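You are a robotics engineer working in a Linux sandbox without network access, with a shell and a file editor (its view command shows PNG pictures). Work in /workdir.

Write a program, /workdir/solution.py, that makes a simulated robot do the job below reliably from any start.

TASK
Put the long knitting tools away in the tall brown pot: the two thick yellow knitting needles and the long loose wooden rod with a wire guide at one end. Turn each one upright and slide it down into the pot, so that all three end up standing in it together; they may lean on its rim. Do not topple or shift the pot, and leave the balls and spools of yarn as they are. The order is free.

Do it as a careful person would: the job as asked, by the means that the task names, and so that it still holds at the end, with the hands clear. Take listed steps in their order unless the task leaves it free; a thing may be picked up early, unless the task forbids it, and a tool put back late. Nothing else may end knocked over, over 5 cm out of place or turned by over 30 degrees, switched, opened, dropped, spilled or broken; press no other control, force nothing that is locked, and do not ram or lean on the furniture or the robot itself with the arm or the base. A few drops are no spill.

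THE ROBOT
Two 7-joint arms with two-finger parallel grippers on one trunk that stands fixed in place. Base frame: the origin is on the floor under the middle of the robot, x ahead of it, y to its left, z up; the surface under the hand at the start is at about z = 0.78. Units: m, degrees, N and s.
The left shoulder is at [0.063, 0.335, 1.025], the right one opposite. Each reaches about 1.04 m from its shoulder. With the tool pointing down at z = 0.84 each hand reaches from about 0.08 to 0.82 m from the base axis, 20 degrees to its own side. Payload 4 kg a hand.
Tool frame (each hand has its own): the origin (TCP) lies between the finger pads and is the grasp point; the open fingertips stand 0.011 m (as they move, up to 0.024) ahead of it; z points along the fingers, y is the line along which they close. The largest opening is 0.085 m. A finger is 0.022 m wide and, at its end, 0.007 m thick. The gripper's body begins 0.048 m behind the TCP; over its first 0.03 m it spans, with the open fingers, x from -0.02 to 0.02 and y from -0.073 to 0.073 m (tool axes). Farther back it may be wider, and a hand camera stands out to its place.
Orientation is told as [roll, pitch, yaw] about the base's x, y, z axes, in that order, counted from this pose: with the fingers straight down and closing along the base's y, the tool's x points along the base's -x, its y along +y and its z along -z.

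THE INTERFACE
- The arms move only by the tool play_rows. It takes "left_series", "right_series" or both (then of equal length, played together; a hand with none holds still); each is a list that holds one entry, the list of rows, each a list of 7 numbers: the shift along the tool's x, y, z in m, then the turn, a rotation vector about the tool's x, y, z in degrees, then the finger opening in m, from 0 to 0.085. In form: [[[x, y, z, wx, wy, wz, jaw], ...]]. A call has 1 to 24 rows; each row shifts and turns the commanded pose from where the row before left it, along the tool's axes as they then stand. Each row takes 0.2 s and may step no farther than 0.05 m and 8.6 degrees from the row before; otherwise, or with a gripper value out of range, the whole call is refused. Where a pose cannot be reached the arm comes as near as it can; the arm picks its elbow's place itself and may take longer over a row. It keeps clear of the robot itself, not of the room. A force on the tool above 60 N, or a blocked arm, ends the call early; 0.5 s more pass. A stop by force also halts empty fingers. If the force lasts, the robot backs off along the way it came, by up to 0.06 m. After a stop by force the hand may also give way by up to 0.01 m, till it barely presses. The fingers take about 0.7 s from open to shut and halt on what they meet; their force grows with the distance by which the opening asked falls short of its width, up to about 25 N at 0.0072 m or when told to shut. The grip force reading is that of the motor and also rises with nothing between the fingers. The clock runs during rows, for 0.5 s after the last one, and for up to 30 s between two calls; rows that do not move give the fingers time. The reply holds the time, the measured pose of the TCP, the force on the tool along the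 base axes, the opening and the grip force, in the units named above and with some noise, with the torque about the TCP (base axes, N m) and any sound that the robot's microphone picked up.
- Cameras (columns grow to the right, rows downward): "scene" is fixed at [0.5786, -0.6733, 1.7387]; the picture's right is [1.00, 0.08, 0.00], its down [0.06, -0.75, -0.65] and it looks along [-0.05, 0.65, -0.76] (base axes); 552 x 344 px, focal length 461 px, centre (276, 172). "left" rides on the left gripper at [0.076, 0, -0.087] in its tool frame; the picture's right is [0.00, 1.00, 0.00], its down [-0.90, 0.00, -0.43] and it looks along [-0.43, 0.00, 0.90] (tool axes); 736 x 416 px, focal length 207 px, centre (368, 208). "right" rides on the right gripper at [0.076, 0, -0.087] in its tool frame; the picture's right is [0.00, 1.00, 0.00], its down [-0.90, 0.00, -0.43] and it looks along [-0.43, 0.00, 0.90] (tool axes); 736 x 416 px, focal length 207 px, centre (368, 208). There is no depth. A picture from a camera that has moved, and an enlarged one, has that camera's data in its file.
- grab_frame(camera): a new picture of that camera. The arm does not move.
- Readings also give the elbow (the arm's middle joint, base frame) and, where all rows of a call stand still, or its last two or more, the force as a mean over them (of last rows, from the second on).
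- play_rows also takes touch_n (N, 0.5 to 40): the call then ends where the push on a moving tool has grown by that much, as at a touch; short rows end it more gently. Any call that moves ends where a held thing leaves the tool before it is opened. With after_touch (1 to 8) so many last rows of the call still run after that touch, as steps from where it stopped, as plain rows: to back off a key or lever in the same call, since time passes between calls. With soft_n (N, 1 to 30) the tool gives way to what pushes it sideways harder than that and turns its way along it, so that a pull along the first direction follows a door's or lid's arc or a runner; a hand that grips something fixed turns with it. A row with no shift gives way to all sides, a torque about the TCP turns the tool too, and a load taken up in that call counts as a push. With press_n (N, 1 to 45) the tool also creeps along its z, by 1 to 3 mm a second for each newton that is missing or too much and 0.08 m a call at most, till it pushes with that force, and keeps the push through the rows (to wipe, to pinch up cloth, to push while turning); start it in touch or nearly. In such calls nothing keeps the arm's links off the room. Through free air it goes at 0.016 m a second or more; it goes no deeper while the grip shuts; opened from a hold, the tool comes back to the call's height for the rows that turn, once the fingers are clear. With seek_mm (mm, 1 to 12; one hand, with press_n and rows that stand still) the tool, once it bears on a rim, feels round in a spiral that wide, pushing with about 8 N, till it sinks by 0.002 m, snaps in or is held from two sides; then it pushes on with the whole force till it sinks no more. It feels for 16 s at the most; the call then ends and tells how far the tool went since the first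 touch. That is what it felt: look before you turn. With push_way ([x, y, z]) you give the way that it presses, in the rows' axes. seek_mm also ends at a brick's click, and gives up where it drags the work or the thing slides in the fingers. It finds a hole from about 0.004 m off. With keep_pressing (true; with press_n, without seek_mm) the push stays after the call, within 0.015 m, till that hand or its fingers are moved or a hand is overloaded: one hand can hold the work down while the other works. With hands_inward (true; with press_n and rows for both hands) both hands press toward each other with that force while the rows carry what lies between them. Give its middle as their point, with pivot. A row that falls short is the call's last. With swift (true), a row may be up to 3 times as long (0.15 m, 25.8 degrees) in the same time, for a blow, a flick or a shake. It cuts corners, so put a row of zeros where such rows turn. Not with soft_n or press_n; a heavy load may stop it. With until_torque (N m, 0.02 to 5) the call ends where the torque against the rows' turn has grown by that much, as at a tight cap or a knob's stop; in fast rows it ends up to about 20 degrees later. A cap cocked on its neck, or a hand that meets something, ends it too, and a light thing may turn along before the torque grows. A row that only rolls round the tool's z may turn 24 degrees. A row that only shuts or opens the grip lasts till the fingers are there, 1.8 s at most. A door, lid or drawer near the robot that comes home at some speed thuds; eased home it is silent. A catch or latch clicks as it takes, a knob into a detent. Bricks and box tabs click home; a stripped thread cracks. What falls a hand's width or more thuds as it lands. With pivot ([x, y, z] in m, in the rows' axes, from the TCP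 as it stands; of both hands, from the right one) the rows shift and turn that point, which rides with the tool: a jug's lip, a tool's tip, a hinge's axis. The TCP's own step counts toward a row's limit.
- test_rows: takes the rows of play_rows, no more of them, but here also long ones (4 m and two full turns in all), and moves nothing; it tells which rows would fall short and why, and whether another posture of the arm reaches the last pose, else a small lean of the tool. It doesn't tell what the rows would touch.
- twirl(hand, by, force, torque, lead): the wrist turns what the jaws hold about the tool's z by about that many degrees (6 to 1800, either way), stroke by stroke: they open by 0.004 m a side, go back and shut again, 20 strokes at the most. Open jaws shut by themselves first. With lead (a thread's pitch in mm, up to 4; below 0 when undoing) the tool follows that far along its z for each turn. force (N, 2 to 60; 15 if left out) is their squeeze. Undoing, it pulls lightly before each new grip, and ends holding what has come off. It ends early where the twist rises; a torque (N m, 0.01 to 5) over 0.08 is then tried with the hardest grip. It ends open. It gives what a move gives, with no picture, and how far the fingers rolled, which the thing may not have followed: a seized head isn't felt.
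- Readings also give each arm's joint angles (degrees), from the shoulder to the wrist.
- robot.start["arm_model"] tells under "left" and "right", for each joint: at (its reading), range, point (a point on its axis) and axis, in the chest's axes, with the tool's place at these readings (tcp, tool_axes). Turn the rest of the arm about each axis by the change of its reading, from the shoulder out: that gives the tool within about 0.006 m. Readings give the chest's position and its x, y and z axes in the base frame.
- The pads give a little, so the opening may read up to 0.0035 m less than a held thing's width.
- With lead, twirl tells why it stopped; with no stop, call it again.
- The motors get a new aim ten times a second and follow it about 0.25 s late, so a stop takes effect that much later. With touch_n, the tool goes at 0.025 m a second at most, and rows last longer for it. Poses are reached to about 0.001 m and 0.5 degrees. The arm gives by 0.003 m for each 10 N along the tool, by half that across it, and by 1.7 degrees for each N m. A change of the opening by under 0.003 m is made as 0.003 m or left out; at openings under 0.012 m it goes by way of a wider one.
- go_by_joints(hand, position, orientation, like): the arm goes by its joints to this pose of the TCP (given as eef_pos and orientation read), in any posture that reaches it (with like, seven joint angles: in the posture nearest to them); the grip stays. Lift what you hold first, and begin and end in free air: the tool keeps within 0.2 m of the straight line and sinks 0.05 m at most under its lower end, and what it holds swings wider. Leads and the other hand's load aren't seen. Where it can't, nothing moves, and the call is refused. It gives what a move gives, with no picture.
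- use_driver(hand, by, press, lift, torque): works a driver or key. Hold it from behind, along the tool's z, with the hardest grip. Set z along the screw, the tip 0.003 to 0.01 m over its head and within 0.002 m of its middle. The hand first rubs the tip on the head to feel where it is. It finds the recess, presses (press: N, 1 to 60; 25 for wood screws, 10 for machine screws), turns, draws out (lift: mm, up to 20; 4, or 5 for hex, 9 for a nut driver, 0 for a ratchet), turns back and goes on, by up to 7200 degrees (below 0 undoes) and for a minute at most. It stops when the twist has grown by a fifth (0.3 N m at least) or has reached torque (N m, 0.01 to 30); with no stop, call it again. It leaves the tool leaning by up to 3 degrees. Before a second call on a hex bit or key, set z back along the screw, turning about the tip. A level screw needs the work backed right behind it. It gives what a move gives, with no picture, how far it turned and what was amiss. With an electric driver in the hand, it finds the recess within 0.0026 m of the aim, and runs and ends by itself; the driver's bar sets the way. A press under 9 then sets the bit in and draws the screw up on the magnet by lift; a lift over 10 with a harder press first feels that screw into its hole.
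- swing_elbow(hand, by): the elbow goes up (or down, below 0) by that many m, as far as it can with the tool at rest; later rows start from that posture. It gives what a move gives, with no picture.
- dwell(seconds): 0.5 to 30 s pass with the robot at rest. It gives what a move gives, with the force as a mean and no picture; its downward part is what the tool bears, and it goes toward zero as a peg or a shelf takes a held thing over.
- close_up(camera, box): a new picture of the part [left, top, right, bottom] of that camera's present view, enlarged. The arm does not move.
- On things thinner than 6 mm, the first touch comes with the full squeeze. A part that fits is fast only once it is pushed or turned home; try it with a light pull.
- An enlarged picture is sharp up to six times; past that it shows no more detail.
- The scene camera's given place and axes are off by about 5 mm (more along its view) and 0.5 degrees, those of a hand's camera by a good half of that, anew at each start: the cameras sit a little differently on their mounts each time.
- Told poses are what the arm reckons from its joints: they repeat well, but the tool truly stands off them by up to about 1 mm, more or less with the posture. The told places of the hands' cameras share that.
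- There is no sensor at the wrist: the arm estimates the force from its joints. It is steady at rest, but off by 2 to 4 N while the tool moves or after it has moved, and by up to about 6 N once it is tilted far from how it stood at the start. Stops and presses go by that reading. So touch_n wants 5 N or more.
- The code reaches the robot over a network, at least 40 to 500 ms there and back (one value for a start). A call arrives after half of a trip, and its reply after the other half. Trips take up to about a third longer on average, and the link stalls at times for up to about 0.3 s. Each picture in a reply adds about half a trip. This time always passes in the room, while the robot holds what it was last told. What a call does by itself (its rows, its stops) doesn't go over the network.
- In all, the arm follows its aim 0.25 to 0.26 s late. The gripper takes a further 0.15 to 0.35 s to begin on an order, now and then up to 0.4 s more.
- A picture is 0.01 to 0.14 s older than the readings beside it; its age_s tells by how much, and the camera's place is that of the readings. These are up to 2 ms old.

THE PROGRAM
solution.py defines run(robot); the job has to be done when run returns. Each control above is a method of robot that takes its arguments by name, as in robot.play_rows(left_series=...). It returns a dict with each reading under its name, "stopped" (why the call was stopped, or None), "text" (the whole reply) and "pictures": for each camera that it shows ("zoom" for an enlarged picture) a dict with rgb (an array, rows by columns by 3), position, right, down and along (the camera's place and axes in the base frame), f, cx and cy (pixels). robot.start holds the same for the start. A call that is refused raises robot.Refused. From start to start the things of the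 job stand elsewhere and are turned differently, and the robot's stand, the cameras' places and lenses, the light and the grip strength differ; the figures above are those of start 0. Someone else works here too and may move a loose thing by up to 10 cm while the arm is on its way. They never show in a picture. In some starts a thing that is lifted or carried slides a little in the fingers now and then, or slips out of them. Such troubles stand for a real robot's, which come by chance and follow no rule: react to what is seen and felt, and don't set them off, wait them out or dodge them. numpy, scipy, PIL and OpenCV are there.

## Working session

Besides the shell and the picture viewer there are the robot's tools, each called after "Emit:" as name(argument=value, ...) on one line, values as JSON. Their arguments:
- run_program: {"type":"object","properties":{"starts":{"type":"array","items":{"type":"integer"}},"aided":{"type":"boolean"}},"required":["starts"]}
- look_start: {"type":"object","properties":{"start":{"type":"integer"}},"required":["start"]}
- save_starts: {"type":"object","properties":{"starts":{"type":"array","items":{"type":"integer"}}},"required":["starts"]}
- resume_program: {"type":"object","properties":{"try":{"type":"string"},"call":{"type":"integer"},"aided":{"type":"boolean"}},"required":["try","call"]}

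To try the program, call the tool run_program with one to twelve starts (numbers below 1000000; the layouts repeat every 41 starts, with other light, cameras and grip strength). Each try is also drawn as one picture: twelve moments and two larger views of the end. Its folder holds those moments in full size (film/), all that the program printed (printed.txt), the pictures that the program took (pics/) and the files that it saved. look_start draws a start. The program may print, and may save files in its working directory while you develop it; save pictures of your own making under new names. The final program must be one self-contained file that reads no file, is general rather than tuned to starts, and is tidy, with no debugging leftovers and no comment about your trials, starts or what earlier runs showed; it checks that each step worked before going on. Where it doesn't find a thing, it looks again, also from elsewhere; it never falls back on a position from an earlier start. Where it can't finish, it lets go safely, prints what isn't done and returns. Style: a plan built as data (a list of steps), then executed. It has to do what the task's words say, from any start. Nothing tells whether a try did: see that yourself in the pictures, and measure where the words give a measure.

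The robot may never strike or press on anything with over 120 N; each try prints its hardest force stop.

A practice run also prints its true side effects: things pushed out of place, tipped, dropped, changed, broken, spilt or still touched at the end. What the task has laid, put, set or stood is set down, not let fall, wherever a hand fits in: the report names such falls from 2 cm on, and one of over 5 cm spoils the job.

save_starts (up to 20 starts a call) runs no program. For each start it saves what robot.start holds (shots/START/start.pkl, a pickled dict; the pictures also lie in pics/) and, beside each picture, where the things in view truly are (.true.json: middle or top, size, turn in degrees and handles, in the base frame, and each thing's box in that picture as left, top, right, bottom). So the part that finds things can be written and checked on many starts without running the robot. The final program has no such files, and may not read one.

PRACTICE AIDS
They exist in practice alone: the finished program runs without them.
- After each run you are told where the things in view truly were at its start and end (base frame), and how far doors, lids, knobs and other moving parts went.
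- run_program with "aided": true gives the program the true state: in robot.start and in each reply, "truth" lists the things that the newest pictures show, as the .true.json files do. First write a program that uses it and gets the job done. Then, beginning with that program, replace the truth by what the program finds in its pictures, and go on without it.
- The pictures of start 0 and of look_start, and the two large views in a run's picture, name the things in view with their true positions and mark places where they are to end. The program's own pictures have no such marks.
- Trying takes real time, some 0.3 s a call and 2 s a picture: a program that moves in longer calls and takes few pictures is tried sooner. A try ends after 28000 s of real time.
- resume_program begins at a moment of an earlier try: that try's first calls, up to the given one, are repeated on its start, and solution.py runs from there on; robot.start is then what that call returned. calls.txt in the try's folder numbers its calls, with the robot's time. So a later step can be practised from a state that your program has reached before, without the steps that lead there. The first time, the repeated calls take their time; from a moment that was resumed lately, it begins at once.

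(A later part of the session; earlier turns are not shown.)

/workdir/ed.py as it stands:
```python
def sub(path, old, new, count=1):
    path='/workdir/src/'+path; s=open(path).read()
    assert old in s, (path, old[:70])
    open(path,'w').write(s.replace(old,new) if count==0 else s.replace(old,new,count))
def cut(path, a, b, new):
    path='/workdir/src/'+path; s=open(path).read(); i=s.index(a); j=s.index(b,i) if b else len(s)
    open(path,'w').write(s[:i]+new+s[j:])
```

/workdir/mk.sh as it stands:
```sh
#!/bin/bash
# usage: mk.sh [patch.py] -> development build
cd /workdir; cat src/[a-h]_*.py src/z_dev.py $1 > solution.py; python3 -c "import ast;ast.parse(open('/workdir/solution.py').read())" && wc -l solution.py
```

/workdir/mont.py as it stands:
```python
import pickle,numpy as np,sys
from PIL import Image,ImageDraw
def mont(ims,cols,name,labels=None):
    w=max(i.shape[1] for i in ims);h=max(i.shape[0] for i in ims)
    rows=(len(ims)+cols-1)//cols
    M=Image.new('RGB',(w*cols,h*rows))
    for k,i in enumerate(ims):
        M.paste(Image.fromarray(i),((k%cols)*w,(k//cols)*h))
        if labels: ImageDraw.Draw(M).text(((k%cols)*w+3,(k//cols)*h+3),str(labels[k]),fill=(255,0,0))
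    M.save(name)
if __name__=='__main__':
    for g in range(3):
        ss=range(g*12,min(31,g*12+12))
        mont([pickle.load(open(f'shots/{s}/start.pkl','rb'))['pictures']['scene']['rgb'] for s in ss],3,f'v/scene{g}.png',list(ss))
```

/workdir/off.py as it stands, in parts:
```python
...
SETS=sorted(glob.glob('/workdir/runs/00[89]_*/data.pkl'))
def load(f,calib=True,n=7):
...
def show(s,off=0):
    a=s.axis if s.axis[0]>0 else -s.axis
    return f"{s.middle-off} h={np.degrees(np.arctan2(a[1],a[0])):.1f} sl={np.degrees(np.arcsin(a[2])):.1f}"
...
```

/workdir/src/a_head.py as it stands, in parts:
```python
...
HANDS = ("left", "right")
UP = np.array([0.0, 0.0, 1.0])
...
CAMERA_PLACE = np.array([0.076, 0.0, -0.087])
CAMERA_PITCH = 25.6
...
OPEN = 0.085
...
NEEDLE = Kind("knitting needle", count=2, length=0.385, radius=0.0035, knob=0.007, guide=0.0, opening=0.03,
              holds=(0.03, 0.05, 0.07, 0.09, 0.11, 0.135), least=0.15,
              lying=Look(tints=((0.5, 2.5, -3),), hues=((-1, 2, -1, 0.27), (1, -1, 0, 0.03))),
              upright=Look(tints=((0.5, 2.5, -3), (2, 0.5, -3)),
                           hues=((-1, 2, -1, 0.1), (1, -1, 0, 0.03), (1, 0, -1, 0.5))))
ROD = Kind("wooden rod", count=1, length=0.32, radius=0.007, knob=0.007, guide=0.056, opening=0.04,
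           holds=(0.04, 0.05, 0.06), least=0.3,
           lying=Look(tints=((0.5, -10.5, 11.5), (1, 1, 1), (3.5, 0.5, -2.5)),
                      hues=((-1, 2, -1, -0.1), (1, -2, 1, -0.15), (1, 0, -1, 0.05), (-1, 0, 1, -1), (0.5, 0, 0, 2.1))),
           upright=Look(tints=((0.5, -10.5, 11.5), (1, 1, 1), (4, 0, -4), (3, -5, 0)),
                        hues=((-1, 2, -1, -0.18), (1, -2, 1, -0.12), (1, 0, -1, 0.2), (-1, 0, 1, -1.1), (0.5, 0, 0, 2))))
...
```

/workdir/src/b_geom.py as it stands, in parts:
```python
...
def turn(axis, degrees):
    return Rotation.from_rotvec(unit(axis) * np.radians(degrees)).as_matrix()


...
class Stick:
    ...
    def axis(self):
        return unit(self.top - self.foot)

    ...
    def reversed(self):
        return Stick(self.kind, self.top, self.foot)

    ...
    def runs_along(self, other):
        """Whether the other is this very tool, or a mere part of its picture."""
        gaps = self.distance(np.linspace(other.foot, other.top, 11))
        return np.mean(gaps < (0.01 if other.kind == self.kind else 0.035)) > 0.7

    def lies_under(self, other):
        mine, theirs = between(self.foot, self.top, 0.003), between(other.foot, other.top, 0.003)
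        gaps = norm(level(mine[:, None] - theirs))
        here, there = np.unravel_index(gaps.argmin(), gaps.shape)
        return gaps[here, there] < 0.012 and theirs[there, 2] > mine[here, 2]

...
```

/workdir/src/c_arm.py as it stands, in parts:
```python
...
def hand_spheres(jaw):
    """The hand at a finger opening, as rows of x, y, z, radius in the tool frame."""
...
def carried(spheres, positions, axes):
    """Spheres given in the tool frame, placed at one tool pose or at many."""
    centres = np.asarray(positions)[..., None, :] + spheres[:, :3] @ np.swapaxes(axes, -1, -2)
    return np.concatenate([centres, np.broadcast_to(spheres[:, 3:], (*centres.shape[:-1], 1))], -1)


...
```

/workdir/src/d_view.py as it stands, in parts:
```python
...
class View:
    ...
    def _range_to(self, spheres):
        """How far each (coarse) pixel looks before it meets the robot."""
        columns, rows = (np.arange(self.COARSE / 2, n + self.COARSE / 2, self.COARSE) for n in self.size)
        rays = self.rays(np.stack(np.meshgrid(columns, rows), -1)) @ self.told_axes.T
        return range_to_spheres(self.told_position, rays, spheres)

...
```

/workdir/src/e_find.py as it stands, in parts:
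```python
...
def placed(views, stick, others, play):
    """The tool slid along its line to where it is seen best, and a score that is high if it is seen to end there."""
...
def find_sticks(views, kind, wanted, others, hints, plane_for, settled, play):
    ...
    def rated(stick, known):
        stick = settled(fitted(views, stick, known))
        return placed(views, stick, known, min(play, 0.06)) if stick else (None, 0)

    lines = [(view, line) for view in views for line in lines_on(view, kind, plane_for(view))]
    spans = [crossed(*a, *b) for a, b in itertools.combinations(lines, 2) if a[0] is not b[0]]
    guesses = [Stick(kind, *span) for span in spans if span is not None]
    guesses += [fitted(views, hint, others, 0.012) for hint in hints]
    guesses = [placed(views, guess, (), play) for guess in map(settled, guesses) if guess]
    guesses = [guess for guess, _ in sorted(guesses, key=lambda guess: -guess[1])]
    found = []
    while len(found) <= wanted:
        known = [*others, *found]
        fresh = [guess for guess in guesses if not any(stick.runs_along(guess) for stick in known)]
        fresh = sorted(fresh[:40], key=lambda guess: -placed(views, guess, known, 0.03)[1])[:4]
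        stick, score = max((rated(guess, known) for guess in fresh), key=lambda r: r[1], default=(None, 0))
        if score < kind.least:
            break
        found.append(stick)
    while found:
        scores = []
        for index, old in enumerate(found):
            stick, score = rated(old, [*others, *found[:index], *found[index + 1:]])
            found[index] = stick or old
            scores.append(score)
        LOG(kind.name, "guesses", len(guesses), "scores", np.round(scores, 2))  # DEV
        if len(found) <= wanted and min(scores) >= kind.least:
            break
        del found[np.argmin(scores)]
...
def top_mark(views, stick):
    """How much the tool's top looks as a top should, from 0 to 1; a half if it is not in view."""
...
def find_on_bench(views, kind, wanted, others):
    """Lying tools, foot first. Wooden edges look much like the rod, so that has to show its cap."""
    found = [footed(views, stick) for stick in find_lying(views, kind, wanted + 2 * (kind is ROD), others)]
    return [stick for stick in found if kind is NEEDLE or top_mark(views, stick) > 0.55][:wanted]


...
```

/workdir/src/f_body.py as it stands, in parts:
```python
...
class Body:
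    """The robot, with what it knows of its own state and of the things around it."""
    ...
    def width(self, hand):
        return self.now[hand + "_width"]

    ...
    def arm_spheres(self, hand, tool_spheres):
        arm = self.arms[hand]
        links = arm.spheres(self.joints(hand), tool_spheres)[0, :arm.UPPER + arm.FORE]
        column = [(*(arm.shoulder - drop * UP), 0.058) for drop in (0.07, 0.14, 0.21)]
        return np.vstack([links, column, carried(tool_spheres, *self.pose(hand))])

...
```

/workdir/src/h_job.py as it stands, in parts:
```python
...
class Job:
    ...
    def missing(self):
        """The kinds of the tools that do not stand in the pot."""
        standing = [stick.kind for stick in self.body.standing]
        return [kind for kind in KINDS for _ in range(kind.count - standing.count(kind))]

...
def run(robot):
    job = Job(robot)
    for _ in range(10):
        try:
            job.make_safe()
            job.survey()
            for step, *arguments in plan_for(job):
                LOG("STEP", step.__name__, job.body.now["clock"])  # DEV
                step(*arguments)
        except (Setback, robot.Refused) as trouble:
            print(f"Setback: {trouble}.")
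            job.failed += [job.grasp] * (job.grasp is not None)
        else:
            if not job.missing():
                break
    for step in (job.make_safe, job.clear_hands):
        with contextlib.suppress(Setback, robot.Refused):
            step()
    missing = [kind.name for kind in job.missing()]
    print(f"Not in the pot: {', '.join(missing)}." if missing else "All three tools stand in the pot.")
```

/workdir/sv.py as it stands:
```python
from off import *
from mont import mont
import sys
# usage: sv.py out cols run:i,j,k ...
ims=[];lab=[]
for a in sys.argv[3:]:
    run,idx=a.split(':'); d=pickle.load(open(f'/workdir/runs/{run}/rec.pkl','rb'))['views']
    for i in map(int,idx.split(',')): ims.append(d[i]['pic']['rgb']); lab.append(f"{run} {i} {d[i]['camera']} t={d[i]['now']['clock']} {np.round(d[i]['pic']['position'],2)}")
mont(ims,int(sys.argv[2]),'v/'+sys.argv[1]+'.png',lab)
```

View /workdir/v/a.png

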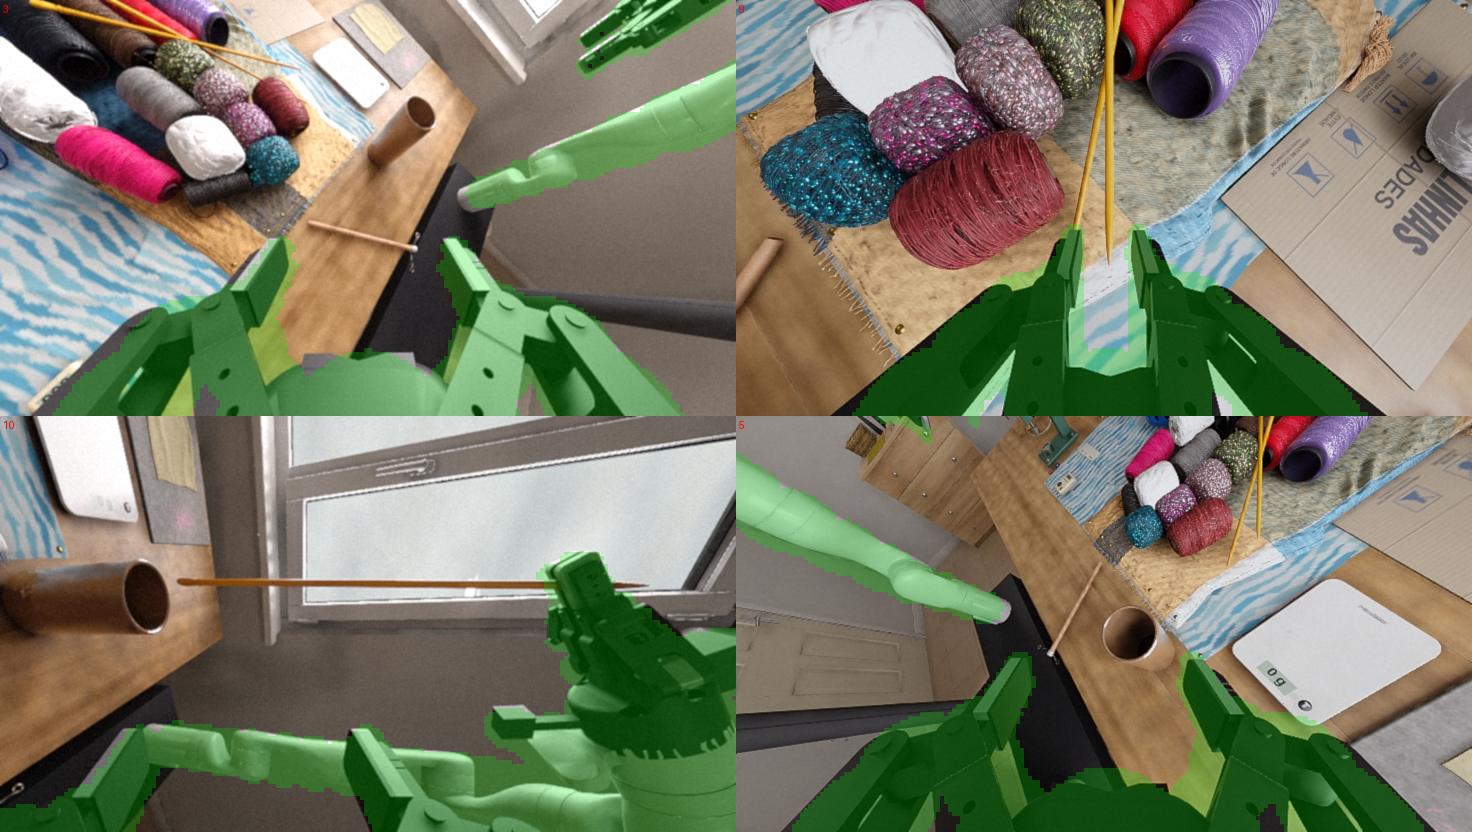

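```bash
cd /workdir && cp -r src src_bak2 && python3 - <<'E'
from ed import *
cut('e_find.py','''    guesses = [guess for guess, _ in sorted(guesses''','''    while found:
        scores''','''    shortlist = []
    for guess, _ in sorted(guesses, key=lambda guess: -guess[1]):
        if len(shortlist) < 14 and not any(stick.runs_along(guess) for stick in [*others, *shortlist]):
            shortlist.append(guess)
    shortlist = [stick for stick, _ in (rated(guess, others) for guess in shortlist) if stick]
    found = []
    while len(found) <= wanted:
        known = [*others, *found]
        fresh = [guess for guess in shortlist if not any(stick.runs_along(guess) for stick in known)]
        fresh = sorted(fresh, key=lambda guess: -placed(views, guess, known, 0.03)[1])[:2]
        stick, score = max((rated(guess, known) for guess in fresh), key=lambda r: r[1], default=(None, 0))
        if score < kind.least:
            break
        found.append(stick)
''')
E
cat > t26.py <<'E'
from off import *
import sys
def rebody(V,rb):
    b=Body(rb)
    for v in V:
        b.now=v.now
        v.robot_range=v._range_to(np.vstack([b.arm_spheres(h,hand_spheres(b.width(h))) for h in HANDS]))
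if __name__=='__main__':
  for f in SETS:
    V,cal,off=load(f,"cache"); t=time.time()
    own=hand_spheres(OPEN)
    for v in V[:6]:
        ax=v.told_axes@(turn((0,1,0),-CAMERA_PITCH)@turn(UP,90)).T
        v.robot_range=np.minimum(v.robot_range,v._range_to(carried(own,v.told_position-ax@CAMERA_PLACE,ax)))
    n=find_on_bench(V[:6],NEEDLE,2,[]); t1=time.time()
    r=find_on_bench(V[:6],ROD,1,n)
    print(f[14:-9],f'{t1-t:.1f} {time.time()-t1:.1f}')
    for s in n+r: print('   ',s.kind.name[:3],show(s,off),'ok' if s.axis[0]<0 else 'FLIP',f'{placed(V[:6],s,[o for o in n if o is not s],.01)[1]:.2f} marks {top_mark(V[:6],s):.2f} {top_mark(V[:6],s.reversed()):.2f}', [int(s.lies_under(o)) for o in n if o is not s])
E
python3 t26.py
```

```text
008_start0 2.1 3.2
    kni [0.871 0.025 0.863] h=45.9 sl=1.7 ok 0.74 marks 0.94 0.25 [0]
    kni [0.845 0.004 0.849] h=33.9 sl=15.1 ok 0.46 marks 0.96 0.22 [1]
    woo [0.334 0.077 0.794] h=24.6 sl=0.6 ok 0.77 marks 1.00 0.04 [0, 0]
009_start1 2.0 2.4
    kni [0.872 0.026 0.862] h=45.8 sl=1.4 ok 0.80 marks 0.96 0.28 [0]
    kni [0.845 0.003 0.847] h=34.2 sl=14.8 ok 0.57 marks 0.98 0.34 [1]
    woo [0.331 0.076 0.79 ] h=24.8 sl=-0.0 ok 0.80 marks 1.00 0.05 [0, 0]
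009_start10 2.1 3.4
    kni [0.867 0.024 0.863] h=45.9 sl=1.6 ok 0.82 marks 0.85 0.32 [0]
    kni [0.838 0.001 0.846] h=34.2 sl=14.6 ok 0.67 marks 0.91 0.71 [1]
    woo [0.332 0.077 0.791] h=24.8 sl=-0.1 ok 0.62 marks 1.00 0.16 [0, 0]
009_start16 2.2 2.8
    kni [0.873 0.029 0.862] h=45.8 sl=1.7 ok 0.73 marks 1.00 0.28 [0]
    kni [0.848 0.007 0.849] h=34.3 sl=15.0 ok 0.41 marks 1.00 0.43 [1]
    woo [0.335 0.077 0.791] h=24.7 sl=-0.3 ok 0.78 marks 1.00 0.00 [0, 0]
009_start2 1.5 2.7
    kni [0.877 0.033 0.86 ] h=45.9 sl=1.3 ok 0.72 marks 1.00 0.42 [0]
    kni [0.844 0.006 0.849] h=35.2 sl=15.7 ok 0.31 marks 1.00 0.38 [1]
    woo [0.331 0.076 0.786] h=24.9 sl=0.4 ok 0.80 marks 1.00 0.03 [0, 0]
009_start23 2.0 2.8
    kni [0.87  0.027 0.862] h=45.8 sl=1.3 ok 0.66 marks 0.86 0.41 [0]
    kni [0.844 0.007 0.849] h=34.8 sl=15.6 ok 0.36 marks 0.93 0.86 [1]
    woo [0.328 0.074 0.792] h=24.9 sl=0.0 ok 0.78 marks 1.00 0.06 [0, 0]
009_start25 2.0 2.7
    kni [0.872 0.025 0.86 ] h=45.9 sl=1.5 ok 0.82 marks 0.89 0.25 [0]
    kni [0.845 0.003 0.845] h=34.1 sl=14.6 ok 0.66 marks 0.91 0.17 [1]
    woo [0.332 0.077 0.787] h=24.8 sl=0.1 ok 0.74 marks 1.00 0.06 [0, 0]
009_start3 1.9 2.4
    kni [0.873 0.023 0.86 ] h=45.8 sl=1.3 ok 0.81 marks 0.96 0.15 [0]
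    kni [0.846 0.001 0.846] h=34.4 sl=15.1 ok 0.57 marks 0.96 0.22 [1]
    woo [0.331 0.075 0.786] h=24.7 sl=0.2 ok 0.72 marks 1.00 0.06 [0, 0]
009_start30 1.7 2.7
    kni [0.872 0.026 0.861] h=45.9 sl=1.5 ok 0.72 marks 0.89 0.33 [0]
    kni [0.847 0.005 0.847] h=34.4 sl=14.8 ok 0.52 marks 0.96 0.59 [1]
    woo [0.334 0.075 0.789] h=24.9 sl=-0.1 ok 0.77 marks 1.00 0.04 [0, 0]
009_start6 1.8 2.7
    kni [0.871 0.023 0.86 ] h=46.0 sl=1.2 ok 0.69 marks 0.88 0.18 [0]
    kni [0.849 0.005 0.846] h=34.4 sl=14.2 ok 0.47 marks 0.94 0.35 [1]
    woo [0.33  0.074 0.786] h=24.8 sl=0.5 ok 0.75 marks 1.00 0.00 [0, 0]
009_start9 1.8 2.5
    kni [0.87  0.027 0.861] h=45.9 sl=1.7 ok 0.80 marks 0.99 0.34 [0]
    kni [0.847 0.007 0.848] h=34.2 sl=14.8 ok 0.59 marks 0.99 0.43 [1]
    woo [0.332 0.077 0.793] h=24.8 sl=-0.3 ok 0.73 marks 0.97 0.00 [0, 0]
```

```bash
cd /workdir && python3 - <<'E'
from ed import *
sub('h_job.py','''        else:
            if not job.missing():
                break
''','''            if job.searches > 4:
                break
        else:
            if not job.missing():
                break
''')
sub('h_job.py','''f"Not in the pot: {''','''f"Not done: not seen to stand in the pot: {''')
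E
./mk.sh
cat > lg.sh <<'E'
#!/bin/bash
for d in "$@"; do echo "== $d"; grep -v -e "pot score" -e marks -e "\] pot " -e guesses -e stopped $d/log.txt | grep -v "STEP [^c]" | grep -v "STEP c[ao]" | cut -c1-230; done
E
chmod +x lg.sh
```

```text
1654 solution.py
```

Emit:
run_program(starts=[2,3,4,5,6,7,8,9])

```text
start 2: the program ran to its end; ended at 466 s after 291 calls; force stops 0; side effects: none; picture: runs/013_start2/film.png
truly, at the start (base frame, m): thick knitting needle middle [0.864, 0.018, 0.862], turned 137.0 degrees; needle pot middle [0.44, -0.16, 0.88], turned -90.0 degrees; thick knitting needle middle [0.837, -0.003, 0.844], turned -48.0 degrees; thread-guide mast middle [0.326, 0.084, 0.785], turned -65.0 degrees; ball of ladder ribbon middle [0.613, 0.104, 0.833], turned 75.0 degrees
truly, at the end (base frame, m): thick knitting needle middle [0.476, -0.168, 0.982], turned -106.0 degrees; needle pot middle [0.44, -0.16, 0.88], turned -90.0 degrees; thick knitting needle middle [0.469, -0.181, 0.98], turned 65.0 degrees; thread-guide mast middle [0.409, -0.15, 0.942], turned 10.0 degrees
truly, parts that move: kitchen scale tare button slides from 0 (shut) to 2 (open) mm: -0 at the start, -0 to -0 on the way, -0 at the end; lever of the button press turns from 0 (shut) to 62 (open) degrees: -0 at the start, -0 to -0 on the way, -0 at the end
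Setback: no grasp on the knitting needle was found.
Looking again: no clear way for the left arm.
Looking again: no clear way for the left arm.
Looking again: no clear way for the left arm.
All three tools stand in the pot.

start 3: the program ran to its end; ended at 365 s after 191 calls; force stops 0; side effects: none; picture: runs/013_start3/film.png
truly, at the start (base frame, m): thick knitting needle middle [0.864, 0.018, 0.862], turned 137.0 degrees; needle pot middle [0.44, -0.16, 0.88], turned -90.0 degrees; thick knitting needle middle [0.837, -0.003, 0.844], turned -48.0 degrees; thread-guide mast middle [0.326, 0.084, 0.785], turned -65.0 degrees
truly, at the end (base frame, m): thick knitting needle middle [0.475, -0.152, 0.978], turned -110.0 degrees; needle pot middle [0.44, -0.16, 0.88], turned -90.0 degrees; thick knitting needle middle [0.426, -0.129, 0.974], turned -179.0 degrees; thread-guide mast middle [0.449, -0.192, 0.944], turned 158.0 degrees
truly, parts that move: kitchen scale tare button slides from 0 (shut) to 2 (open) mm: -0 at the start, -0 to -0 on the way, -0 at the end; lever of the button press turns from 0 (shut) to 62 (open) degrees: -0 at the start, -0 to -0 on the way, -0 at the end
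All three tools stand in the pot.

start 4: the program ran to its end; ended at 472 s after 243 calls; force stops 0; side effects: none; picture: runs/013_start4/film.png
truly, at the start (base frame, m): thick knitting needle middle [0.864, 0.018, 0.862], turned 137.0 degrees; needle pot middle [0.44, -0.16, 0.88], turned -90.0 degrees; thick knitting needle middle [0.837, -0.003, 0.844], turned -48.0 degrees; thread-guide mast middle [0.326, 0.084, 0.785], turned -65.0 degrees; ball of ladder ribbon middle [0.613, 0.104, 0.833], turned 75.0 degrees
truly, at the end (base frame, m): thick knitting needle middle [0.473, -0.168, 0.974], turned -99.0 degrees; needle pot middle [0.44, -0.16, 0.88], turned -90.0 degrees; thick knitting needle middle [0.474, -0.159, 0.979], turned 60.0 degrees; thread-guide mast middle [0.421, -0.132, 0.944], turned -5.0 degrees; lever of the button press middle [0.543, 0.732, 1.087], turned to -0.0 degrees (shut 0.0, open 62.0)
truly, parts that move: kitchen scale tare button slides from 0 (shut) to 2 (open) mm: -0 at the start, -0 to -0 on the way, -0 at the end; lever of the button press turns from 0 (shut) to 62 (open) degrees: -0 at the start, -0 to -0 on the way, -0 at the end
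All three tools stand in the pot.

start 5: the program ran to its end; ended at 416 s after 259 calls; force stops 0; side effects: none; picture: runs/013_start5/film.png
truly, at the start (base frame, m): thick knitting needle middle [0.864, 0.018, 0.862], turned 137.0 degrees; needle pot middle [0.44, -0.16, 0.88], turned -90.0 degrees; thick knitting needle middle [0.837, -0.003, 0.844], turned -48.0 degrees; thread-guide mast middle [0.326, 0.084, 0.785], turned -65.0 degrees; kitchen scale tare button middle [0.584, -0.385, 0.799], slid to -0.0 (shut 0.0, open 0.002)
truly, at the end (base frame, m): thick knitting needle middle [0.473, -0.168, 0.974], turned -114.0 degrees; needle pot middle [0.44, -0.16, 0.88], turned -90.0 degrees; thick knitting needle middle [0.472, -0.175, 0.98], turned 66.0 degrees; thread-guide mast middle [0.416, -0.149, 0.937], turned 9.0 degrees; lever of the button press middle [0.543, 0.732, 1.087], turned to -0.0 degrees (shut 0.0, open 62.0)
truly, parts that move: kitchen scale tare button slides from 0 (shut) to 2 (open) mm: -0 at the start, -0 to -0 on the way, -0 at the end; lever of the button press turns from 0 (shut) to 62 (open) degrees: -0 at the start, -0 to -0 on the way, -0 at the end
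Setback: no grasp on the knitting needle was found.
Setback: no grasp on the knitting needle was found.
All three tools stand in the pot.

start 6: the program ran to its end; ended at 437 s after 285 calls; force stops 0; side effects: none; picture: runs/013_start6/film.png
truly, at the start (base frame, m): thick knitting needle middle [0.864, 0.018, 0.862], turned 137.0 degrees; needle pot middle [0.44, -0.16, 0.88], turned -90.0 degrees; thick knitting needle middle [0.837, -0.003, 0.844], turned -48.0 degrees; thread-guide mast middle [0.326, 0.084, 0.785], turned -65.0 degrees
truly, at the end (base frame, m): thick knitting needle middle [0.473, -0.152, 0.975], turned -100.0 degrees; needle pot middle [0.44, -0.16, 0.88], turned -90.0 degrees; thick knitting needle middle [0.472, -0.144, 0.98], turned 59.0 degrees; thread-guide mast middle [0.418, -0.146, 0.938], turned 2.0 degrees; lever of the button press middle [0.543, 0.732, 1.087], turned to -0.0 degrees (shut 0.0, open 62.0)
truly, parts that move: kitchen scale tare button slides from 0 (shut) to 2 (open) mm: -0 at the start, -0 to -0 on the way, -0 at the end; lever of the button press turns from 0 (shut) to 62 (open) degrees: -0 at the start, -0 to -0 on the way, -0 at the end
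Setback: not all that was put in is seen to stand in the pot.
Setback: not all of the tools were found.
Setback: not all of the tools were found.
All three tools stand in the pot.

start 7: the program ran to its end; ended at 493 s after 266 calls; force stops 0; side effects: none; picture: runs/013_start7/film.png
truly, at the start (base frame, m): thick knitting needle middle [0.864, 0.018, 0.862], turned 137.0 degrees; needle pot middle [0.44, -0.16, 0.88], turned -90.0 degrees; thick knitting needle middle [0.837, -0.003, 0.844], turned -48.0 degrees; thread-guide mast middle [0.326, 0.084, 0.785], turned -65.0 degrees; ball of ladder ribbon middle [0.613, 0.104, 0.833], turned 75.0 degrees
truly, at the end (base frame, m): thick knitting needle middle [0.475, -0.168, 0.979], turned -113.0 degrees; needle pot middle [0.44, -0.16, 0.88], turned -90.0 degrees; thick knitting needle middle [0.471, -0.178, 0.98], turned 64.0 degrees; thread-guide mast middle [0.411, -0.163, 0.939], turned 6.0 degrees; lever of the button press middle [0.543, 0.732, 1.087], turned to -0.0 degrees (shut 0.0, open 62.0)
truly, parts that move: kitchen scale tare button slides from 0 (shut) to 2 (open) mm: -0 at the start, -0 to -0 on the way, -0 at the end; lever of the button press turns from 0 (shut) to 62 (open) degrees: -0 at the start, -0 to -0 on the way, -0 at the end
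Setback: not all that was put in is seen to stand in the pot.
Setback: not all of the tools were found.
Setback: not all of the tools were found.
All three tools stand in the pot.

start 8: the program ran to its end; ended at 1205 s after 627 calls; force stops 0; side effects: none; picture: runs/013_start8/film.png
truly, at the start (base frame, m): thick knitting needle middle [0.864, 0.018, 0.862], turned 137.0 degrees; needle pot middle [0.44, -0.16, 0.88], turned -90.0 degrees; thick knitting needle middle [0.837, -0.003, 0.844], turned -48.0 degrees; thread-guide mast middle [0.326, 0.084, 0.785], turned -65.0 degrees; ball of ladder ribbon middle [0.613, 0.104, 0.833], turned 75.0 degrees
truly, at the end (base frame, m): thick knitting needle middle [0.473, -0.149, 0.979], turned -113.0 degrees; needle pot middle [0.44, -0.16, 0.88], turned -90.0 degrees; thick knitting needle middle [0.476, -0.156, 0.982], turned 133.0 degrees; thread-guide mast middle [0.429, -0.19, 0.941], turned 52.0 degrees
truly, parts that move: kitchen scale tare button slides from 0 (shut) to 2 (open) mm: -0 at the start, -0 to -0 on the way, -0 at the end; lever of the button press turns from 0 (shut) to 62 (open) degrees: -0 at the start, -0 to -0 on the way, -0 at the end
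Setback: the knitting needle has moved.
Setback: the knitting needle has moved.
Setback: the knitting needle has moved.
Setback: not all of the tools were found.
Setback: the knitting needle has moved.
Setback: the knitting needle has moved.
Setback: not all of the tools were found.
Setback: not all of the tools were found.
Looking again: no clear way for the left arm.
Looking again: no clear way for the left arm.
Looking again: no clear way for the left arm.
Looking again: no clear way for the left arm.
Looking again: no clear way for the left arm.
Setback: the tool could not be brought over the pot.
All three tools stand in the pot.

start 9: the program ran to its end; ended at 538 s after 316 calls; force stops 0; side effects: none; picture: runs/013_start9/film.png
truly, at the start (base frame, m): thick knitting needle middle [0.864, -0.082, 0.862], turned 137.0 degrees; needle pot middle [0.44, -0.26, 0.88], turned -90.0 degrees; thick knitting needle middle [0.837, -0.103, 0.844], turned -48.0 degrees; thread-guide mast middle [0.326, -0.016, 0.785], turned -65.0 degrees; ball of ladder ribbon middle [0.613, 0.004, 0.833], turned 75.0 degrees
truly, at the end (base frame, m): thick knitting needle middle [0.466, -0.281, 0.974], turned -141.0 degrees; needle pot middle [0.44, -0.26, 0.88], turned -90.0 degrees; thick knitting needle middle [0.462, -0.288, 0.98], turned -8.0 degrees; thread-guide mast middle [0.463, -0.272, 0.942], turned 55.0 degrees
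truly, parts that move: row key of the counter slides from 0 (shut) to 2 (open) mm: -0 at the start, -0 to -0 on the way, -0 at the end; ram of the button press slides from 0 (shut) to 48 (open) mm: 0 at the start, 0 to 0 on the way, 0 at the end; kitchen scale tare button slides from 0 (shut) to 2 (open) mm: -0 at the start, -0 to -0 on the way, -0 at the end; lever of the button press turns from 0 (shut) to 62 (open) degrees: -0 at the start, -0 to -0 on the way, -0 at the end; zero key of the counter slides from 0 (shut) to 2 (open) mm: -0 at the start, -0 to -0 on the way, -0 at the end
Setback: not all that was put in is seen to stand in the pot.
Setback: not all of the tools were found.
Setback: not all of the tools were found.
Setback: not all of the tools were found.
Setback: not all of the tools were found.
Setback: not all of the tools were found.
Not done: not seen to stand in the pot: wooden rod.
```

```bash
cd /workdir && ./lg.sh runs/013_start2 runs/013_start5 | cut -c1-200
```

```text
== runs/013_start2
[6 cpu 9] lying <kni foot [1.008 0.169 0.866] top [ 0.741 -0.106  0.857] h -134 el -1> <kni foot [0.999 0.114 0.898] top [ 0.693 -0.098  0.802] h -145 el -14> <woo foot [0.476 0.143 0.788] top [0.185 
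[6 cpu 9] STEP choose 18.7
[6 cpu 12] grasp right (35, 1, 0.03)  down 0.81 own 0.45 total 0.68 [ 11.3062  34.3186   9.4745  83.7806 -44.9795  41.9316  69.9987]
[9 cpu 14] close <kni foot [ 0.736 -0.112  0.855] top [1.003 0.164 0.867] h 46 el 2> <kni foot [ 0.699 -0.094  0.803] top [1.007 0.116 0.896] h 34 el 14>
[9 cpu 19] grasp right (35, 1, 0.03)  down 0.8 own 0.45 total 0.47 [  8.0077  33.7043   5.3345  85.2553 -43.4165  40.3013  70.4737]
[10 cpu 19] recheck 0.77 [-0.0045 -0.004  -0.0002] [-0.0043 -0.0042 -0.0002]
[10 cpu 19] left 0.0011998110434582895 [ 0.0007  0.0006 -0.0007]
[10 cpu 19] width 0.0068
[13 cpu 20] held <kni foot [ 0.437 -0.159  1.036] top [ 0.437 -0.158  1.42 ] h 66 el 90> [-0.0038 -0.0019  0.0005] [-0.0033  0.0009  0.0005]
[13 cpu 20] still []
[13 cpu 21] way in [-0.018  0.006  0.785] [-0.002 -0.002  0.98 ] [ 0.0287 -0.0104  0.98  ] room 0.015026334038989727 0.01 0.08
[14 cpu 21] glance 0.9 [ 0.0001  0.     -0.    ] [-0.0001 -0.      0.    ]
[15 cpu 21] glance 0.9 [ 0.0002 -0.      0.0005] [ 0.0002  0.     -0.0005]
[15 cpu 21] down [-0.0173  0.004   0.7854]
[19 cpu 21] standing <kni foot [ 0.423 -0.15   0.797] top [ 0.524 -0.185  1.166] h -19 el 74>
[19 cpu 21] STEP choose 112.0
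[19 cpu 32] grasp left (35, 1, 0.135)  down 0.5 own 1.05 total 1.83 [ 46.0049  37.8163   1.7065  92.3859 -89.9831 -37.0208  20.8563]
[22 cpu 33] close <kni foot [ 0.695 -0.101  0.796] top [1.001 0.107 0.896] h 34 el 15>
[22 cpu 37] SETBACK no grasp on the knitting needle was found
[29 cpu 42] standing <kni foot [ 0.425 -0.152  0.797] top [ 0.524 -0.19   1.166] h -21 el 74>
[29 cpu 44] lying <kni foot [0.992 0.11  0.9  ] top [ 0.69  -0.103  0.796] h -145 el -16> <woo foot [0.477 0.143 0.787] top [0.185 0.009 0.787] h -155 el -0>
[29 cpu 44] STEP choose 182.5
[29 cpu 50] grasp right (35, 1, 0.11)  down 0.57 own 0.7 total 1.35 [-14.3129  41.849  -17.6096  86.1925 -61.7978  41.6134  78.8591]
[32 cpu 51] close <kni foot [ 0.694 -0.098  0.802] top [0.999 0.115 0.899] h 35 el 15>
[32 cpu 54] grasp right (35, 1, 0.135)  down 0.5 own 1.43 total 1.76 [-13.2434  52.7617 -13.9518  68.9926 -59.3388  56.9424  67.7876]
[33 cpu 55] recheck 0.84 [0.0239 0.0125 0.0044] [0.0221 0.0144 0.0062]
[33 cpu 55] left 0.0008907159143795429 [-0.0008 -0.0004 -0.    ]
[33 cpu 55] width 0.0068
[36 cpu 56] held <kni foot [ 0.435 -0.157  1.038] top [ 0.439 -0.167  1.422] h -68 el 88> [-0.0047  0.0038  0.0033] [ 0.0001 -0.0049  0.0032]
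[36 cpu 56] still [0.8]
[36 cpu 57] way in [-0.018 -0.014  0.785] [-0.01 -0.01  0.98] [-0.0053 -0.03    0.98  ] room 0.011196491498017245 0.01 0.021776532588649644
[37 cpu 57] glance 0.86 [-0.0004  0.0001 -0.003 ] [ 0.0002 -0.0003 -0.003 ]
[38 cpu 57] glance 0.87 [ 0.0006 -0.0003  0.0005] [-0.0004  0.0002 -0.0005]
[38 cpu 57] down [-0.0163 -0.0149  0.7821]
[42 cpu 58] standing <kni foot [ 0.423 -0.173  0.8  ] top [ 0.523 -0.178  1.171] h -3 el 75> <kni foot [ 0.413 -0.148  0.8  ] top [ 0.539 -0.191  1.16 ] h -19 el 70>
[42 cpu 58] STEP choose 276.6
[42 cpu 61] grasp left (0, 1, 0.04) low down 1.0 own 1.39 total 2.59 [ 34.6704  15.0459 -33.3488 112.2558  10.0742  55.5056 -97.6377]
[45 cpu 61] close <woo foot [0.188 0.011 0.788] top [0.479 0.146 0.789] h 25 el 0>
[45 cpu 63] grasp left (0, 1, 0.06) low down 1.0 own 1.38 total 2.27 [ 33.904   14.4963 -29.7096 112.1388   8.9343  55.5201 -92.7923]
[46 cpu 63] recheck 0.86 [-0.0025 -0.0017 -0.    ] [-0.0028 -0.001  -0.    ]
[46 cpu 63] left 0.004066760725969248 [ 0.0001 -0.0003 -0.0039]
[46 cpu 63] width 0.0128
[49 cpu 66] held <woo foot [ 0.48  -0.162  1.034] top [ 0.423 -0.154  1.35 ] h 171 el 80> [ 0.04   -0.0018 -0.0003] [-0.0177  0.0059 -0.0056]
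[49 cpu 66] still [0.25 0.19]
[49 cpu 66] standing <kni foot [ 0.402 -0.175  0.8  ] top [ 0.534 -0.17   1.16 ] h 2 el 70> <kni foot [ 0.466 -0.132  0.756] top [ 0.469 -0.184  1.136] h -86 el 82>
[49 cpu 67] way in [0.006 0.002 0.785] [-0.01  0.01  0.98] [-0.0207  0.0174  0.98  ] room 0.013123930680550906 0.002093582966667092 0.013350924442246764
[50 cpu 67] glance 0.71 [ 0.0017  0.0092 -0.0211] [ 0.0017 -0.005  -0.0209]
[53 cpu 68] held <woo foot [ 0.394 -0.141  1.021] top [ 0.414 -0.136  1.341] h 14 el 86> [-0.0334 -0.0045 -0.0146] [ 0.0116  0.0023 -0.0133]
[53 cpu 68] still [0.52 0.3 ]
[53 cpu 69] standing <kni foot [ 0.403 -0.172  0.8  ] top [ 0.532 -0.169  1.161] h 1 el 70>
[53 cpu 69] SETBACK no clear way for the left arm
[56 cpu 71] held <woo foot [ 0.386 -0.142  1.051] top [ 0.42  -0.134  1.37 ] h 14 el 84> [-0.0077 -0.0016  0.0305] [0.0062 0.0018 0.0293]
[56 cpu 71] still [0.44 0.47]
[56 cpu 72] SETBACK no clear way for the left arm
[59 cpu 73] held <woo foot [ 0.377 -0.144  1.028] top [ 0.421 -0.134  1.346] h 13 el 82> [-0.0095 -0.0024 -0.0233] [ 0.0006 -0.0002 -0.0246]
[59 cpu 73] still [0.5  0.29]
[59 cpu 73] standing <kni foot [ 0.442 -0.167  0.783] top [ 0.511 -0.172  1.16 ] h -4 el 80>
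[59 cpu 74] SETBACK no clear way for the left arm
[62 cpu 76] held <woo foot [ 0.398 -0.14   1.019] top [ 0.411 -0.135  1.34 ] h 21 el 87> [ 0.021   0.004  -0.0089] [-0.0092 -0.0014 -0.0061]
[62 cpu 76] still [0.47 0.26]
[62 cpu 76] standing <kni foot [ 0.438 -0.167  0.783] top [ 0.518 -0.171  1.158] h -3 el 78>
[62 cpu 77] way in [0.006 0.002 0.785] [-0.01  0.01  0.98] [-0.0254  0.0092  0.98  ] room 0.013123930680550906 0.0002431384545217609 0.01866739788304092
[63 cpu 77] glance 0.81 [-0.0012  0.0012  0.0149] [-0.0012 -0.      0.015 ]
[64 cpu 77] glance 0.83 [-0.001  -0.0008  0.0115] [-0.001   0.0013  0.0124]
[64 cpu 77] down [ 0.0093 -0.0013  0.7623]
[68 cpu 79] standing <kni foot [ 0.445 -0.169  0.794] top [ 0.516 -0.159  1.172] h 8 el 79> <kni foot [ 0.43  -0.172  0.791] top [ 0.519 -0.181  1.165] h -6 el 77> <woo foot [ 0.441 -0.171  0.787] top
[68 cpu 79] END 465.7
== runs/013_start5
[6 cpu 9] lying <kni foot [1.004 0.164 0.865] top [ 0.737 -0.112  0.856] h -134 el -1> <kni foot [0.996 0.109 0.896] top [ 0.69  -0.101  0.798] h -146 el -15> <woo foot [0.475 0.143 0.788] top [0.184 
[6 cpu 9] STEP choose 19.4
[6 cpu 12] grasp right (35, 1, 0.05)  down 0.8 own 0.39 total 0.65 [ 12.4037  35.7402  10.3964  81.3378 -45.0414  42.7665  68.9718]
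[9 cpu 14] close <kni foot [0.998 0.158 0.865] top [ 0.731 -0.118  0.856] h -134 el -1> <kni foot [ 0.69  -0.101  0.797] top [0.997 0.108 0.897] h 34 el 15>
[9 cpu 20] grasp right (35, 1, 0.03)  down 0.8 own 0.45 total 0.49 [  7.8686  33.0683   5.981   86.0783 -43.6597  40.8061  71.1765]
[10 cpu 20] recheck 0.73 [0.0024 0.0018 0.0001] [0.0018 0.0024 0.0001]
[10 cpu 20] left 0.000918083637994811 [-0.0002 -0.0008  0.0005]
[10 cpu 20] width 0.0069
[13 cpu 21] held <kni foot [ 0.436 -0.159  1.029] top [ 0.438 -0.156  1.413] h 59 el 89> [-0.0045  0.     -0.0055] [-0.0025  0.0026 -0.0055]
[13 cpu 21] still []
[13 cpu 22] way in [-0.018  0.006  0.785] [-0.002 -0.002  0.98 ] [ 0.0287 -0.0104  0.98  ] room 0.015026334038989727 0.01 0.08
[14 cpu 22] glance 0.9 [ 0.0005 -0.     -0.    ] [ 0.0001 -0.     -0.    ]
[15 cpu 22] glance 0.9 [ 0.0002 -0.      0.0005] [-0.0002  0.     -0.0005]
[15 cpu 22] down [-0.0171  0.0036  0.7878]
[19 cpu 22] standing <kni foot [ 0.408 -0.148  0.8  ] top [ 0.537 -0.189  1.159] h -18 el 69>
[19 cpu 22] STEP choose 110.9
[19 cpu 29] grasp left (0, 1, 0.11)  down 0.88 own 0.7 total 1.56 [ 39.7577  44.3093  25.813   61.7959 -23.5713  49.7919 -45.0899]
[22 cpu 31] close <kni foot [ 0.681 -0.106  0.795] top [0.99  0.102 0.888] h 34 el 14>
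[22 cpu 34] SETBACK no grasp on the knitting needle was found
[29 cpu 40] standing <kni foot [ 0.405 -0.147  0.794] top [ 0.536 -0.188  1.153] h -17 el 69>
[29 cpu 42] lying <kni foot [0.996 0.108 0.894] top [ 0.689 -0.1    0.796] h -146 el -15> <woo foot [0.475 0.145 0.788] top [0.184 0.01  0.789] h -155 el 0>
[29 cpu 42] STEP choose 171.8
[29 cpu 47] grasp left (0, 1, 0.07) low down 0.88 own 1.25 total 1.55 [ 42.8827  40.7099  23.2365  68.0929 -19.0751  46.3255 -49.6424]
[32 cpu 48] close <kni foot [ 0.681 -0.106  0.793] top [0.989 0.101 0.893] h 34 el 15>
[32 cpu 50] SETBACK no grasp on the knitting needle was found
[39 cpu 53] standing <kni foot [ 0.404 -0.147  0.791] top [ 0.534 -0.187  1.15 ] h -17 el 69>
[39 cpu 55] lying <kni foot [0.998 0.107 0.893] top [ 0.69  -0.1    0.795] h -146 el -15> <woo foot [0.475 0.144 0.787] top [0.184 0.009 0.788] h -155 el 0>
[39 cpu 55] STEP choose 223.5
[39 cpu 60] grasp right (35, 1, 0.11)  down 0.58 own 0.8 total 1.5 [-13.387   41.3123 -17.1611  86.3488 -61.4258  40.5247  76.9239]
[42 cpu 61] close <kni foot [0.999 0.11  0.896] top [ 0.692 -0.099  0.797] h -146 el -15>
[42 cpu 65] grasp right (35, 1, 0.135)  down 0.49 own 1.73 total 2.09 [-13.4679  52.1463 -14.5441  70.7586 -60.257   55.3609  68.7748]
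[43 cpu 65] recheck 0.89 [-0.0051 -0.0029 -0.0012] [-0.0047 -0.0033 -0.0016]
[43 cpu 65] left 0.001540647497448872 [-0.0003 -0.0005  0.0014]
[43 cpu 65] width 0.0069
[46 cpu 68] held <kni foot [ 0.436 -0.16   1.036] top [ 0.436 -0.156  1.42 ] h 97 el 89> [-0.0021  0.0006  0.0005] [-0.0033  0.004   0.0005]
[46 cpu 68] still [0.8]
[46 cpu 68] way in [-0.014 -0.018  0.785] [-0.01  -0.014  0.98 ] [-0.0053 -0.03    0.98  ] room 0.010763798736224232 0.01 0.024389132553735066
[47 cpu 68] glance 0.85 [ 0.0001 -0.0001 -0.003 ] [-0.0003  0.0001 -0.003 ]
[48 cpu 68] glance 0.86 [-0.0004  0.0001 -0.0025] [ 0.0006 -0.0005 -0.0035]
[48 cpu 68] down [-0.0137 -0.0173  0.7833]
[52 cpu 69] standing <kni foot [ 0.422 -0.176  0.797] top [ 0.518 -0.173  1.169] h 2 el 75> <kni foot [ 0.409 -0.149  0.797] top [ 0.537 -0.187  1.157] h -17 el 70>
[52 cpu 69] STEP choose 315.2
[52 cpu 72] grasp left (0, 1, 0.04) low down 1.0 own 1.36 total 2.47 [ 34.3808  14.7966 -33.4473 112.3942   9.7006  55.5538 -97.2915]
[55 cpu 73] close <woo foot [0.188 0.013 0.788] top [0.479 0.148 0.786] h 25 el -0>
[55 cpu 75] grasp left (0, 1, 0.04) low down 1.0 own 1.28 total 2.05 [ 35.1541  14.2614 -30.9021 112.5064   8.451   55.4767 -94.9635]
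[56 cpu 75] recheck 0.83 [-0.003  -0.0007  0.    ] [-0.0028 -0.0012  0.    ]
[56 cpu 75] left 0.00392795877698578 [-0.0002 -0.0006 -0.0041]
[56 cpu 75] width 0.0127
[59 cpu 77] held <woo foot [ 0.424 -0.166  1.047] top [ 0.447 -0.155  1.367] h 28 el 85> [-0.0137 -0.007   0.0125] [0.0093 0.0054 0.0115]
[59 cpu 77] still [0.24 0.34]
[59 cpu 78] standing <kni foot [ 0.407 -0.148  0.783] top [ 0.532 -0.184  1.144] h -16 el 70> <kni foot [ 0.425 -0.163  0.785] top [ 0.52  -0.171  1.157] h -5 el 76>
[59 cpu 79] way in [0.018 0.018 0.785] [0.002 0.018 0.98 ] [-0.0135  0.0234  0.98  ] room 0.008544155877284288 0.008958037138352571 0.032017876419835146
[60 cpu 79] glance 0.65 [-0.0026  0.0024  0.0299] [-0.0025 -0.003   0.0299]
[61 cpu 79] glance 0.54 [-0.0007 -0.0022  0.0085] [-0.0008  0.0012  0.0095]
[61 cpu 79] down [0.0156 0.0159 0.7913]
[65 cpu 80] standing <kni foot [ 0.409 -0.144  0.791] top [ 0.535 -0.186  1.151] h -18 el 70> <kni foot [ 0.419 -0.178  0.791] top [ 0.517 -0.172  1.163] h 3 el 75> <woo foot [ 0.47  -0.172  0.77 ] to
[65 cpu 80] END 416.0
```

```bash
cd /workdir && python3 sv.py a 3 013_start2:46,47,48,49,50,51,52,53,54,55,56,57 && grep -h "held <woo" runs/01[123]_*/log.txt | cut -c1-170
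```

```text
[95 cpu 90] held <woo foot [ 0.449 -0.196  1.016] top [ 0.445 -0.165  1.315] h 97 el 84> [ 0.0059 -0.0358 -0.0139] [ 0.0028 -0.0057 -0.0155]
[98 cpu 92] held <woo foot [ 0.447 -0.158  1.035] top [ 0.448 -0.159  1.335] h -46 el 90> [-0.0006  0.0026  0.0054] [0.0006 0.0008 0.0054]
[37 cpu 37] held <woo foot [ 0.493 -0.161  1.045] top [ 0.489 -0.171  1.345] h -111 el 88> [ 0.0022 -0.0011  0.0151] [-0.0011 -0.0106  0.0149]
[39 cpu 46] held <woo foot [ 0.458 -0.182  0.996] top [ 0.44  -0.159  1.295] h 129 el 84> [ 0.0185 -0.0182 -0.0334] [ 0.0005  0.0041 -0.0348]
[42 cpu 47] held <woo foot [ 0.441 -0.161  1.042] top [ 0.439 -0.162  1.342] h -138 el 89> [0.001  0.     0.0121] [-0.0013 -0.0012  0.012 ]
[49 cpu 56] held <woo foot [ 0.493 -0.268  0.994] top [ 0.491 -0.263  1.294] h 106 el 89> [ 0.0023 -0.0056 -0.0358] [ 0.0019 -0.0016 -0.0358]
[52 cpu 57] held <woo foot [ 0.49  -0.263  1.042] top [ 0.489 -0.262  1.342] h 124 el 90> [-0.0002 -0.0007  0.012 ] [-0.0008 -0.0004  0.012 ]
[39 cpu 41] held <woo foot [ 0.542 -0.058  1.003] top [ 0.541 -0.062  1.303] h -111 el 89> [ 0.0018  0.0009 -0.027 ] [ 0.0002 -0.0028 -0.027 ]
[53 cpu 55] held <woo foot [ 0.538 -0.112  1.012] top [ 0.54  -0.11   1.312] h 42 el 89> [-0.0025 -0.0005 -0.0181] [ 0.0008  0.0016 -0.0181]
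[49 cpu 66] held <woo foot [ 0.48  -0.162  1.034] top [ 0.423 -0.154  1.35 ] h 171 el 80> [ 0.04   -0.0018 -0.0003] [-0.0177  0.0059 -0.0056]
[53 cpu 68] held <woo foot [ 0.394 -0.141  1.021] top [ 0.414 -0.136  1.341] h 14 el 86> [-0.0334 -0.0045 -0.0146] [ 0.0116  0.0023 -0.0133]
[56 cpu 71] held <woo foot [ 0.386 -0.142  1.051] top [ 0.42  -0.134  1.37 ] h 14 el 84> [-0.0077 -0.0016  0.0305] [0.0062 0.0018 0.0293]
[59 cpu 73] held <woo foot [ 0.377 -0.144  1.028] top [ 0.421 -0.134  1.346] h 13 el 82> [-0.0095 -0.0024 -0.0233] [ 0.0006 -0.0002 -0.0246]
[62 cpu 76] held <woo foot [ 0.398 -0.14   1.019] top [ 0.411 -0.135  1.34 ] h 21 el 87> [ 0.021   0.004  -0.0089] [-0.0092 -0.0014 -0.0061]
[39 cpu 57] held <woo foot [ 0.442 -0.165  1.029] top [ 0.444 -0.17   1.35 ] h -66 el 89> [ 0.0008 -0.0001 -0.0063] [ 0.0021 -0.005  -0.0063]
[39 cpu 52] held <woo foot [ 0.444 -0.161  1.002] top [ 0.44  -0.158  1.323] h 137 el 89> [ 0.0048 -0.0015 -0.0333] [ 0.0004  0.0031 -0.0333]
[44 cpu 55] held <woo foot [ 0.417 -0.139  1.066] top [ 0.383 -0.132  1.385] h 168 el 84> [-0.009   0.0013  0.0317] [-0.0039  0.0013  0.0333]
[49 cpu 57] held <woo foot [ 0.439 -0.133  1.033] top [ 0.432 -0.122  1.353] h 121 el 88> [ 0.0074  0.012  -0.0025] [-0.0091 -0.0058 -0.0003]
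[54 cpu 59] held <woo foot [ 0.43  -0.135  1.038] top [ 0.446 -0.122  1.358] h 40 el 86> [-0.0002  0.0075  0.0019] [ 0.006  -0.0004  0.0031]
[59 cpu 77] held <woo foot [ 0.424 -0.166  1.047] top [ 0.447 -0.155  1.367] h 28 el 85> [-0.0137 -0.007   0.0125] [0.0093 0.0054 0.0115]
[60 cpu 65] held <woo foot [ 0.446 -0.161  1.029] top [ 0.441 -0.161  1.35 ] h 174 el 89> [ 0.0053 -0.0009 -0.0064] [ 0.0008 -0.0003 -0.0065]
[39 cpu 51] held <woo foot [ 0.443 -0.16   1.034] top [ 0.443 -0.16   1.355] h -159 el 90> [ 0.0023 -0.0001 -0.0005] [ 0.0021  0.0005 -0.0005]
[115 cpu 147] held <woo foot [ 0.44  -0.177  1.045] top [ 0.444 -0.153  1.365] h 79 el 86> [-0.0016 -0.0129  0.0099] [0.0031 0.0095 0.0091]
[119 cpu 149] held <woo foot [ 0.433 -0.147  1.011] top [ 0.37  -0.124  1.325] h 160 el 78> [ 0.0084  0.0064 -0.0243] [-0.002  -0.0076 -0.0238]
[122 cpu 151] held <woo foot [ 0.431 -0.146  1.023] top [ 0.369 -0.121  1.337] h 158 el 78> [-0.002   0.0011  0.0113] [-0.0018  0.003   0.0112]
[125 cpu 152] held <woo foot [ 0.435 -0.142  1.01 ] top [ 0.369 -0.128  1.324] h 168 el 78> [ 0.0044  0.0038 -0.0124] [ 0.001  -0.0066 -0.0125]
[128 cpu 154] held <woo foot [ 0.436 -0.137  1.015] top [ 0.362 -0.135  1.328] h 178 el 77> [0.0013 0.0051 0.0052] [-0.0073 -0.0067  0.0035]
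[131 cpu 155] held <woo foot [ 0.429 -0.15   1.024] top [ 0.37  -0.117  1.338] h 151 el 78> [-0.007  -0.0126  0.0089] [0.0082 0.0176 0.0105]
[145 cpu 170] held <woo foot [ 0.451 -0.173  1.038] top [ 0.44  -0.162  1.359] h 137 el 87> [ 0.011  -0.0091  0.0037] [-0.0009  0.001   0.0033]
[39 cpu 43] held <woo foot [ 0.444 -0.257  1.032] top [ 0.446 -0.257  1.353] h -2 el 90> [ 0.0042  0.005  -0.0036] [ 0.0064  0.0046 -0.0036]
```

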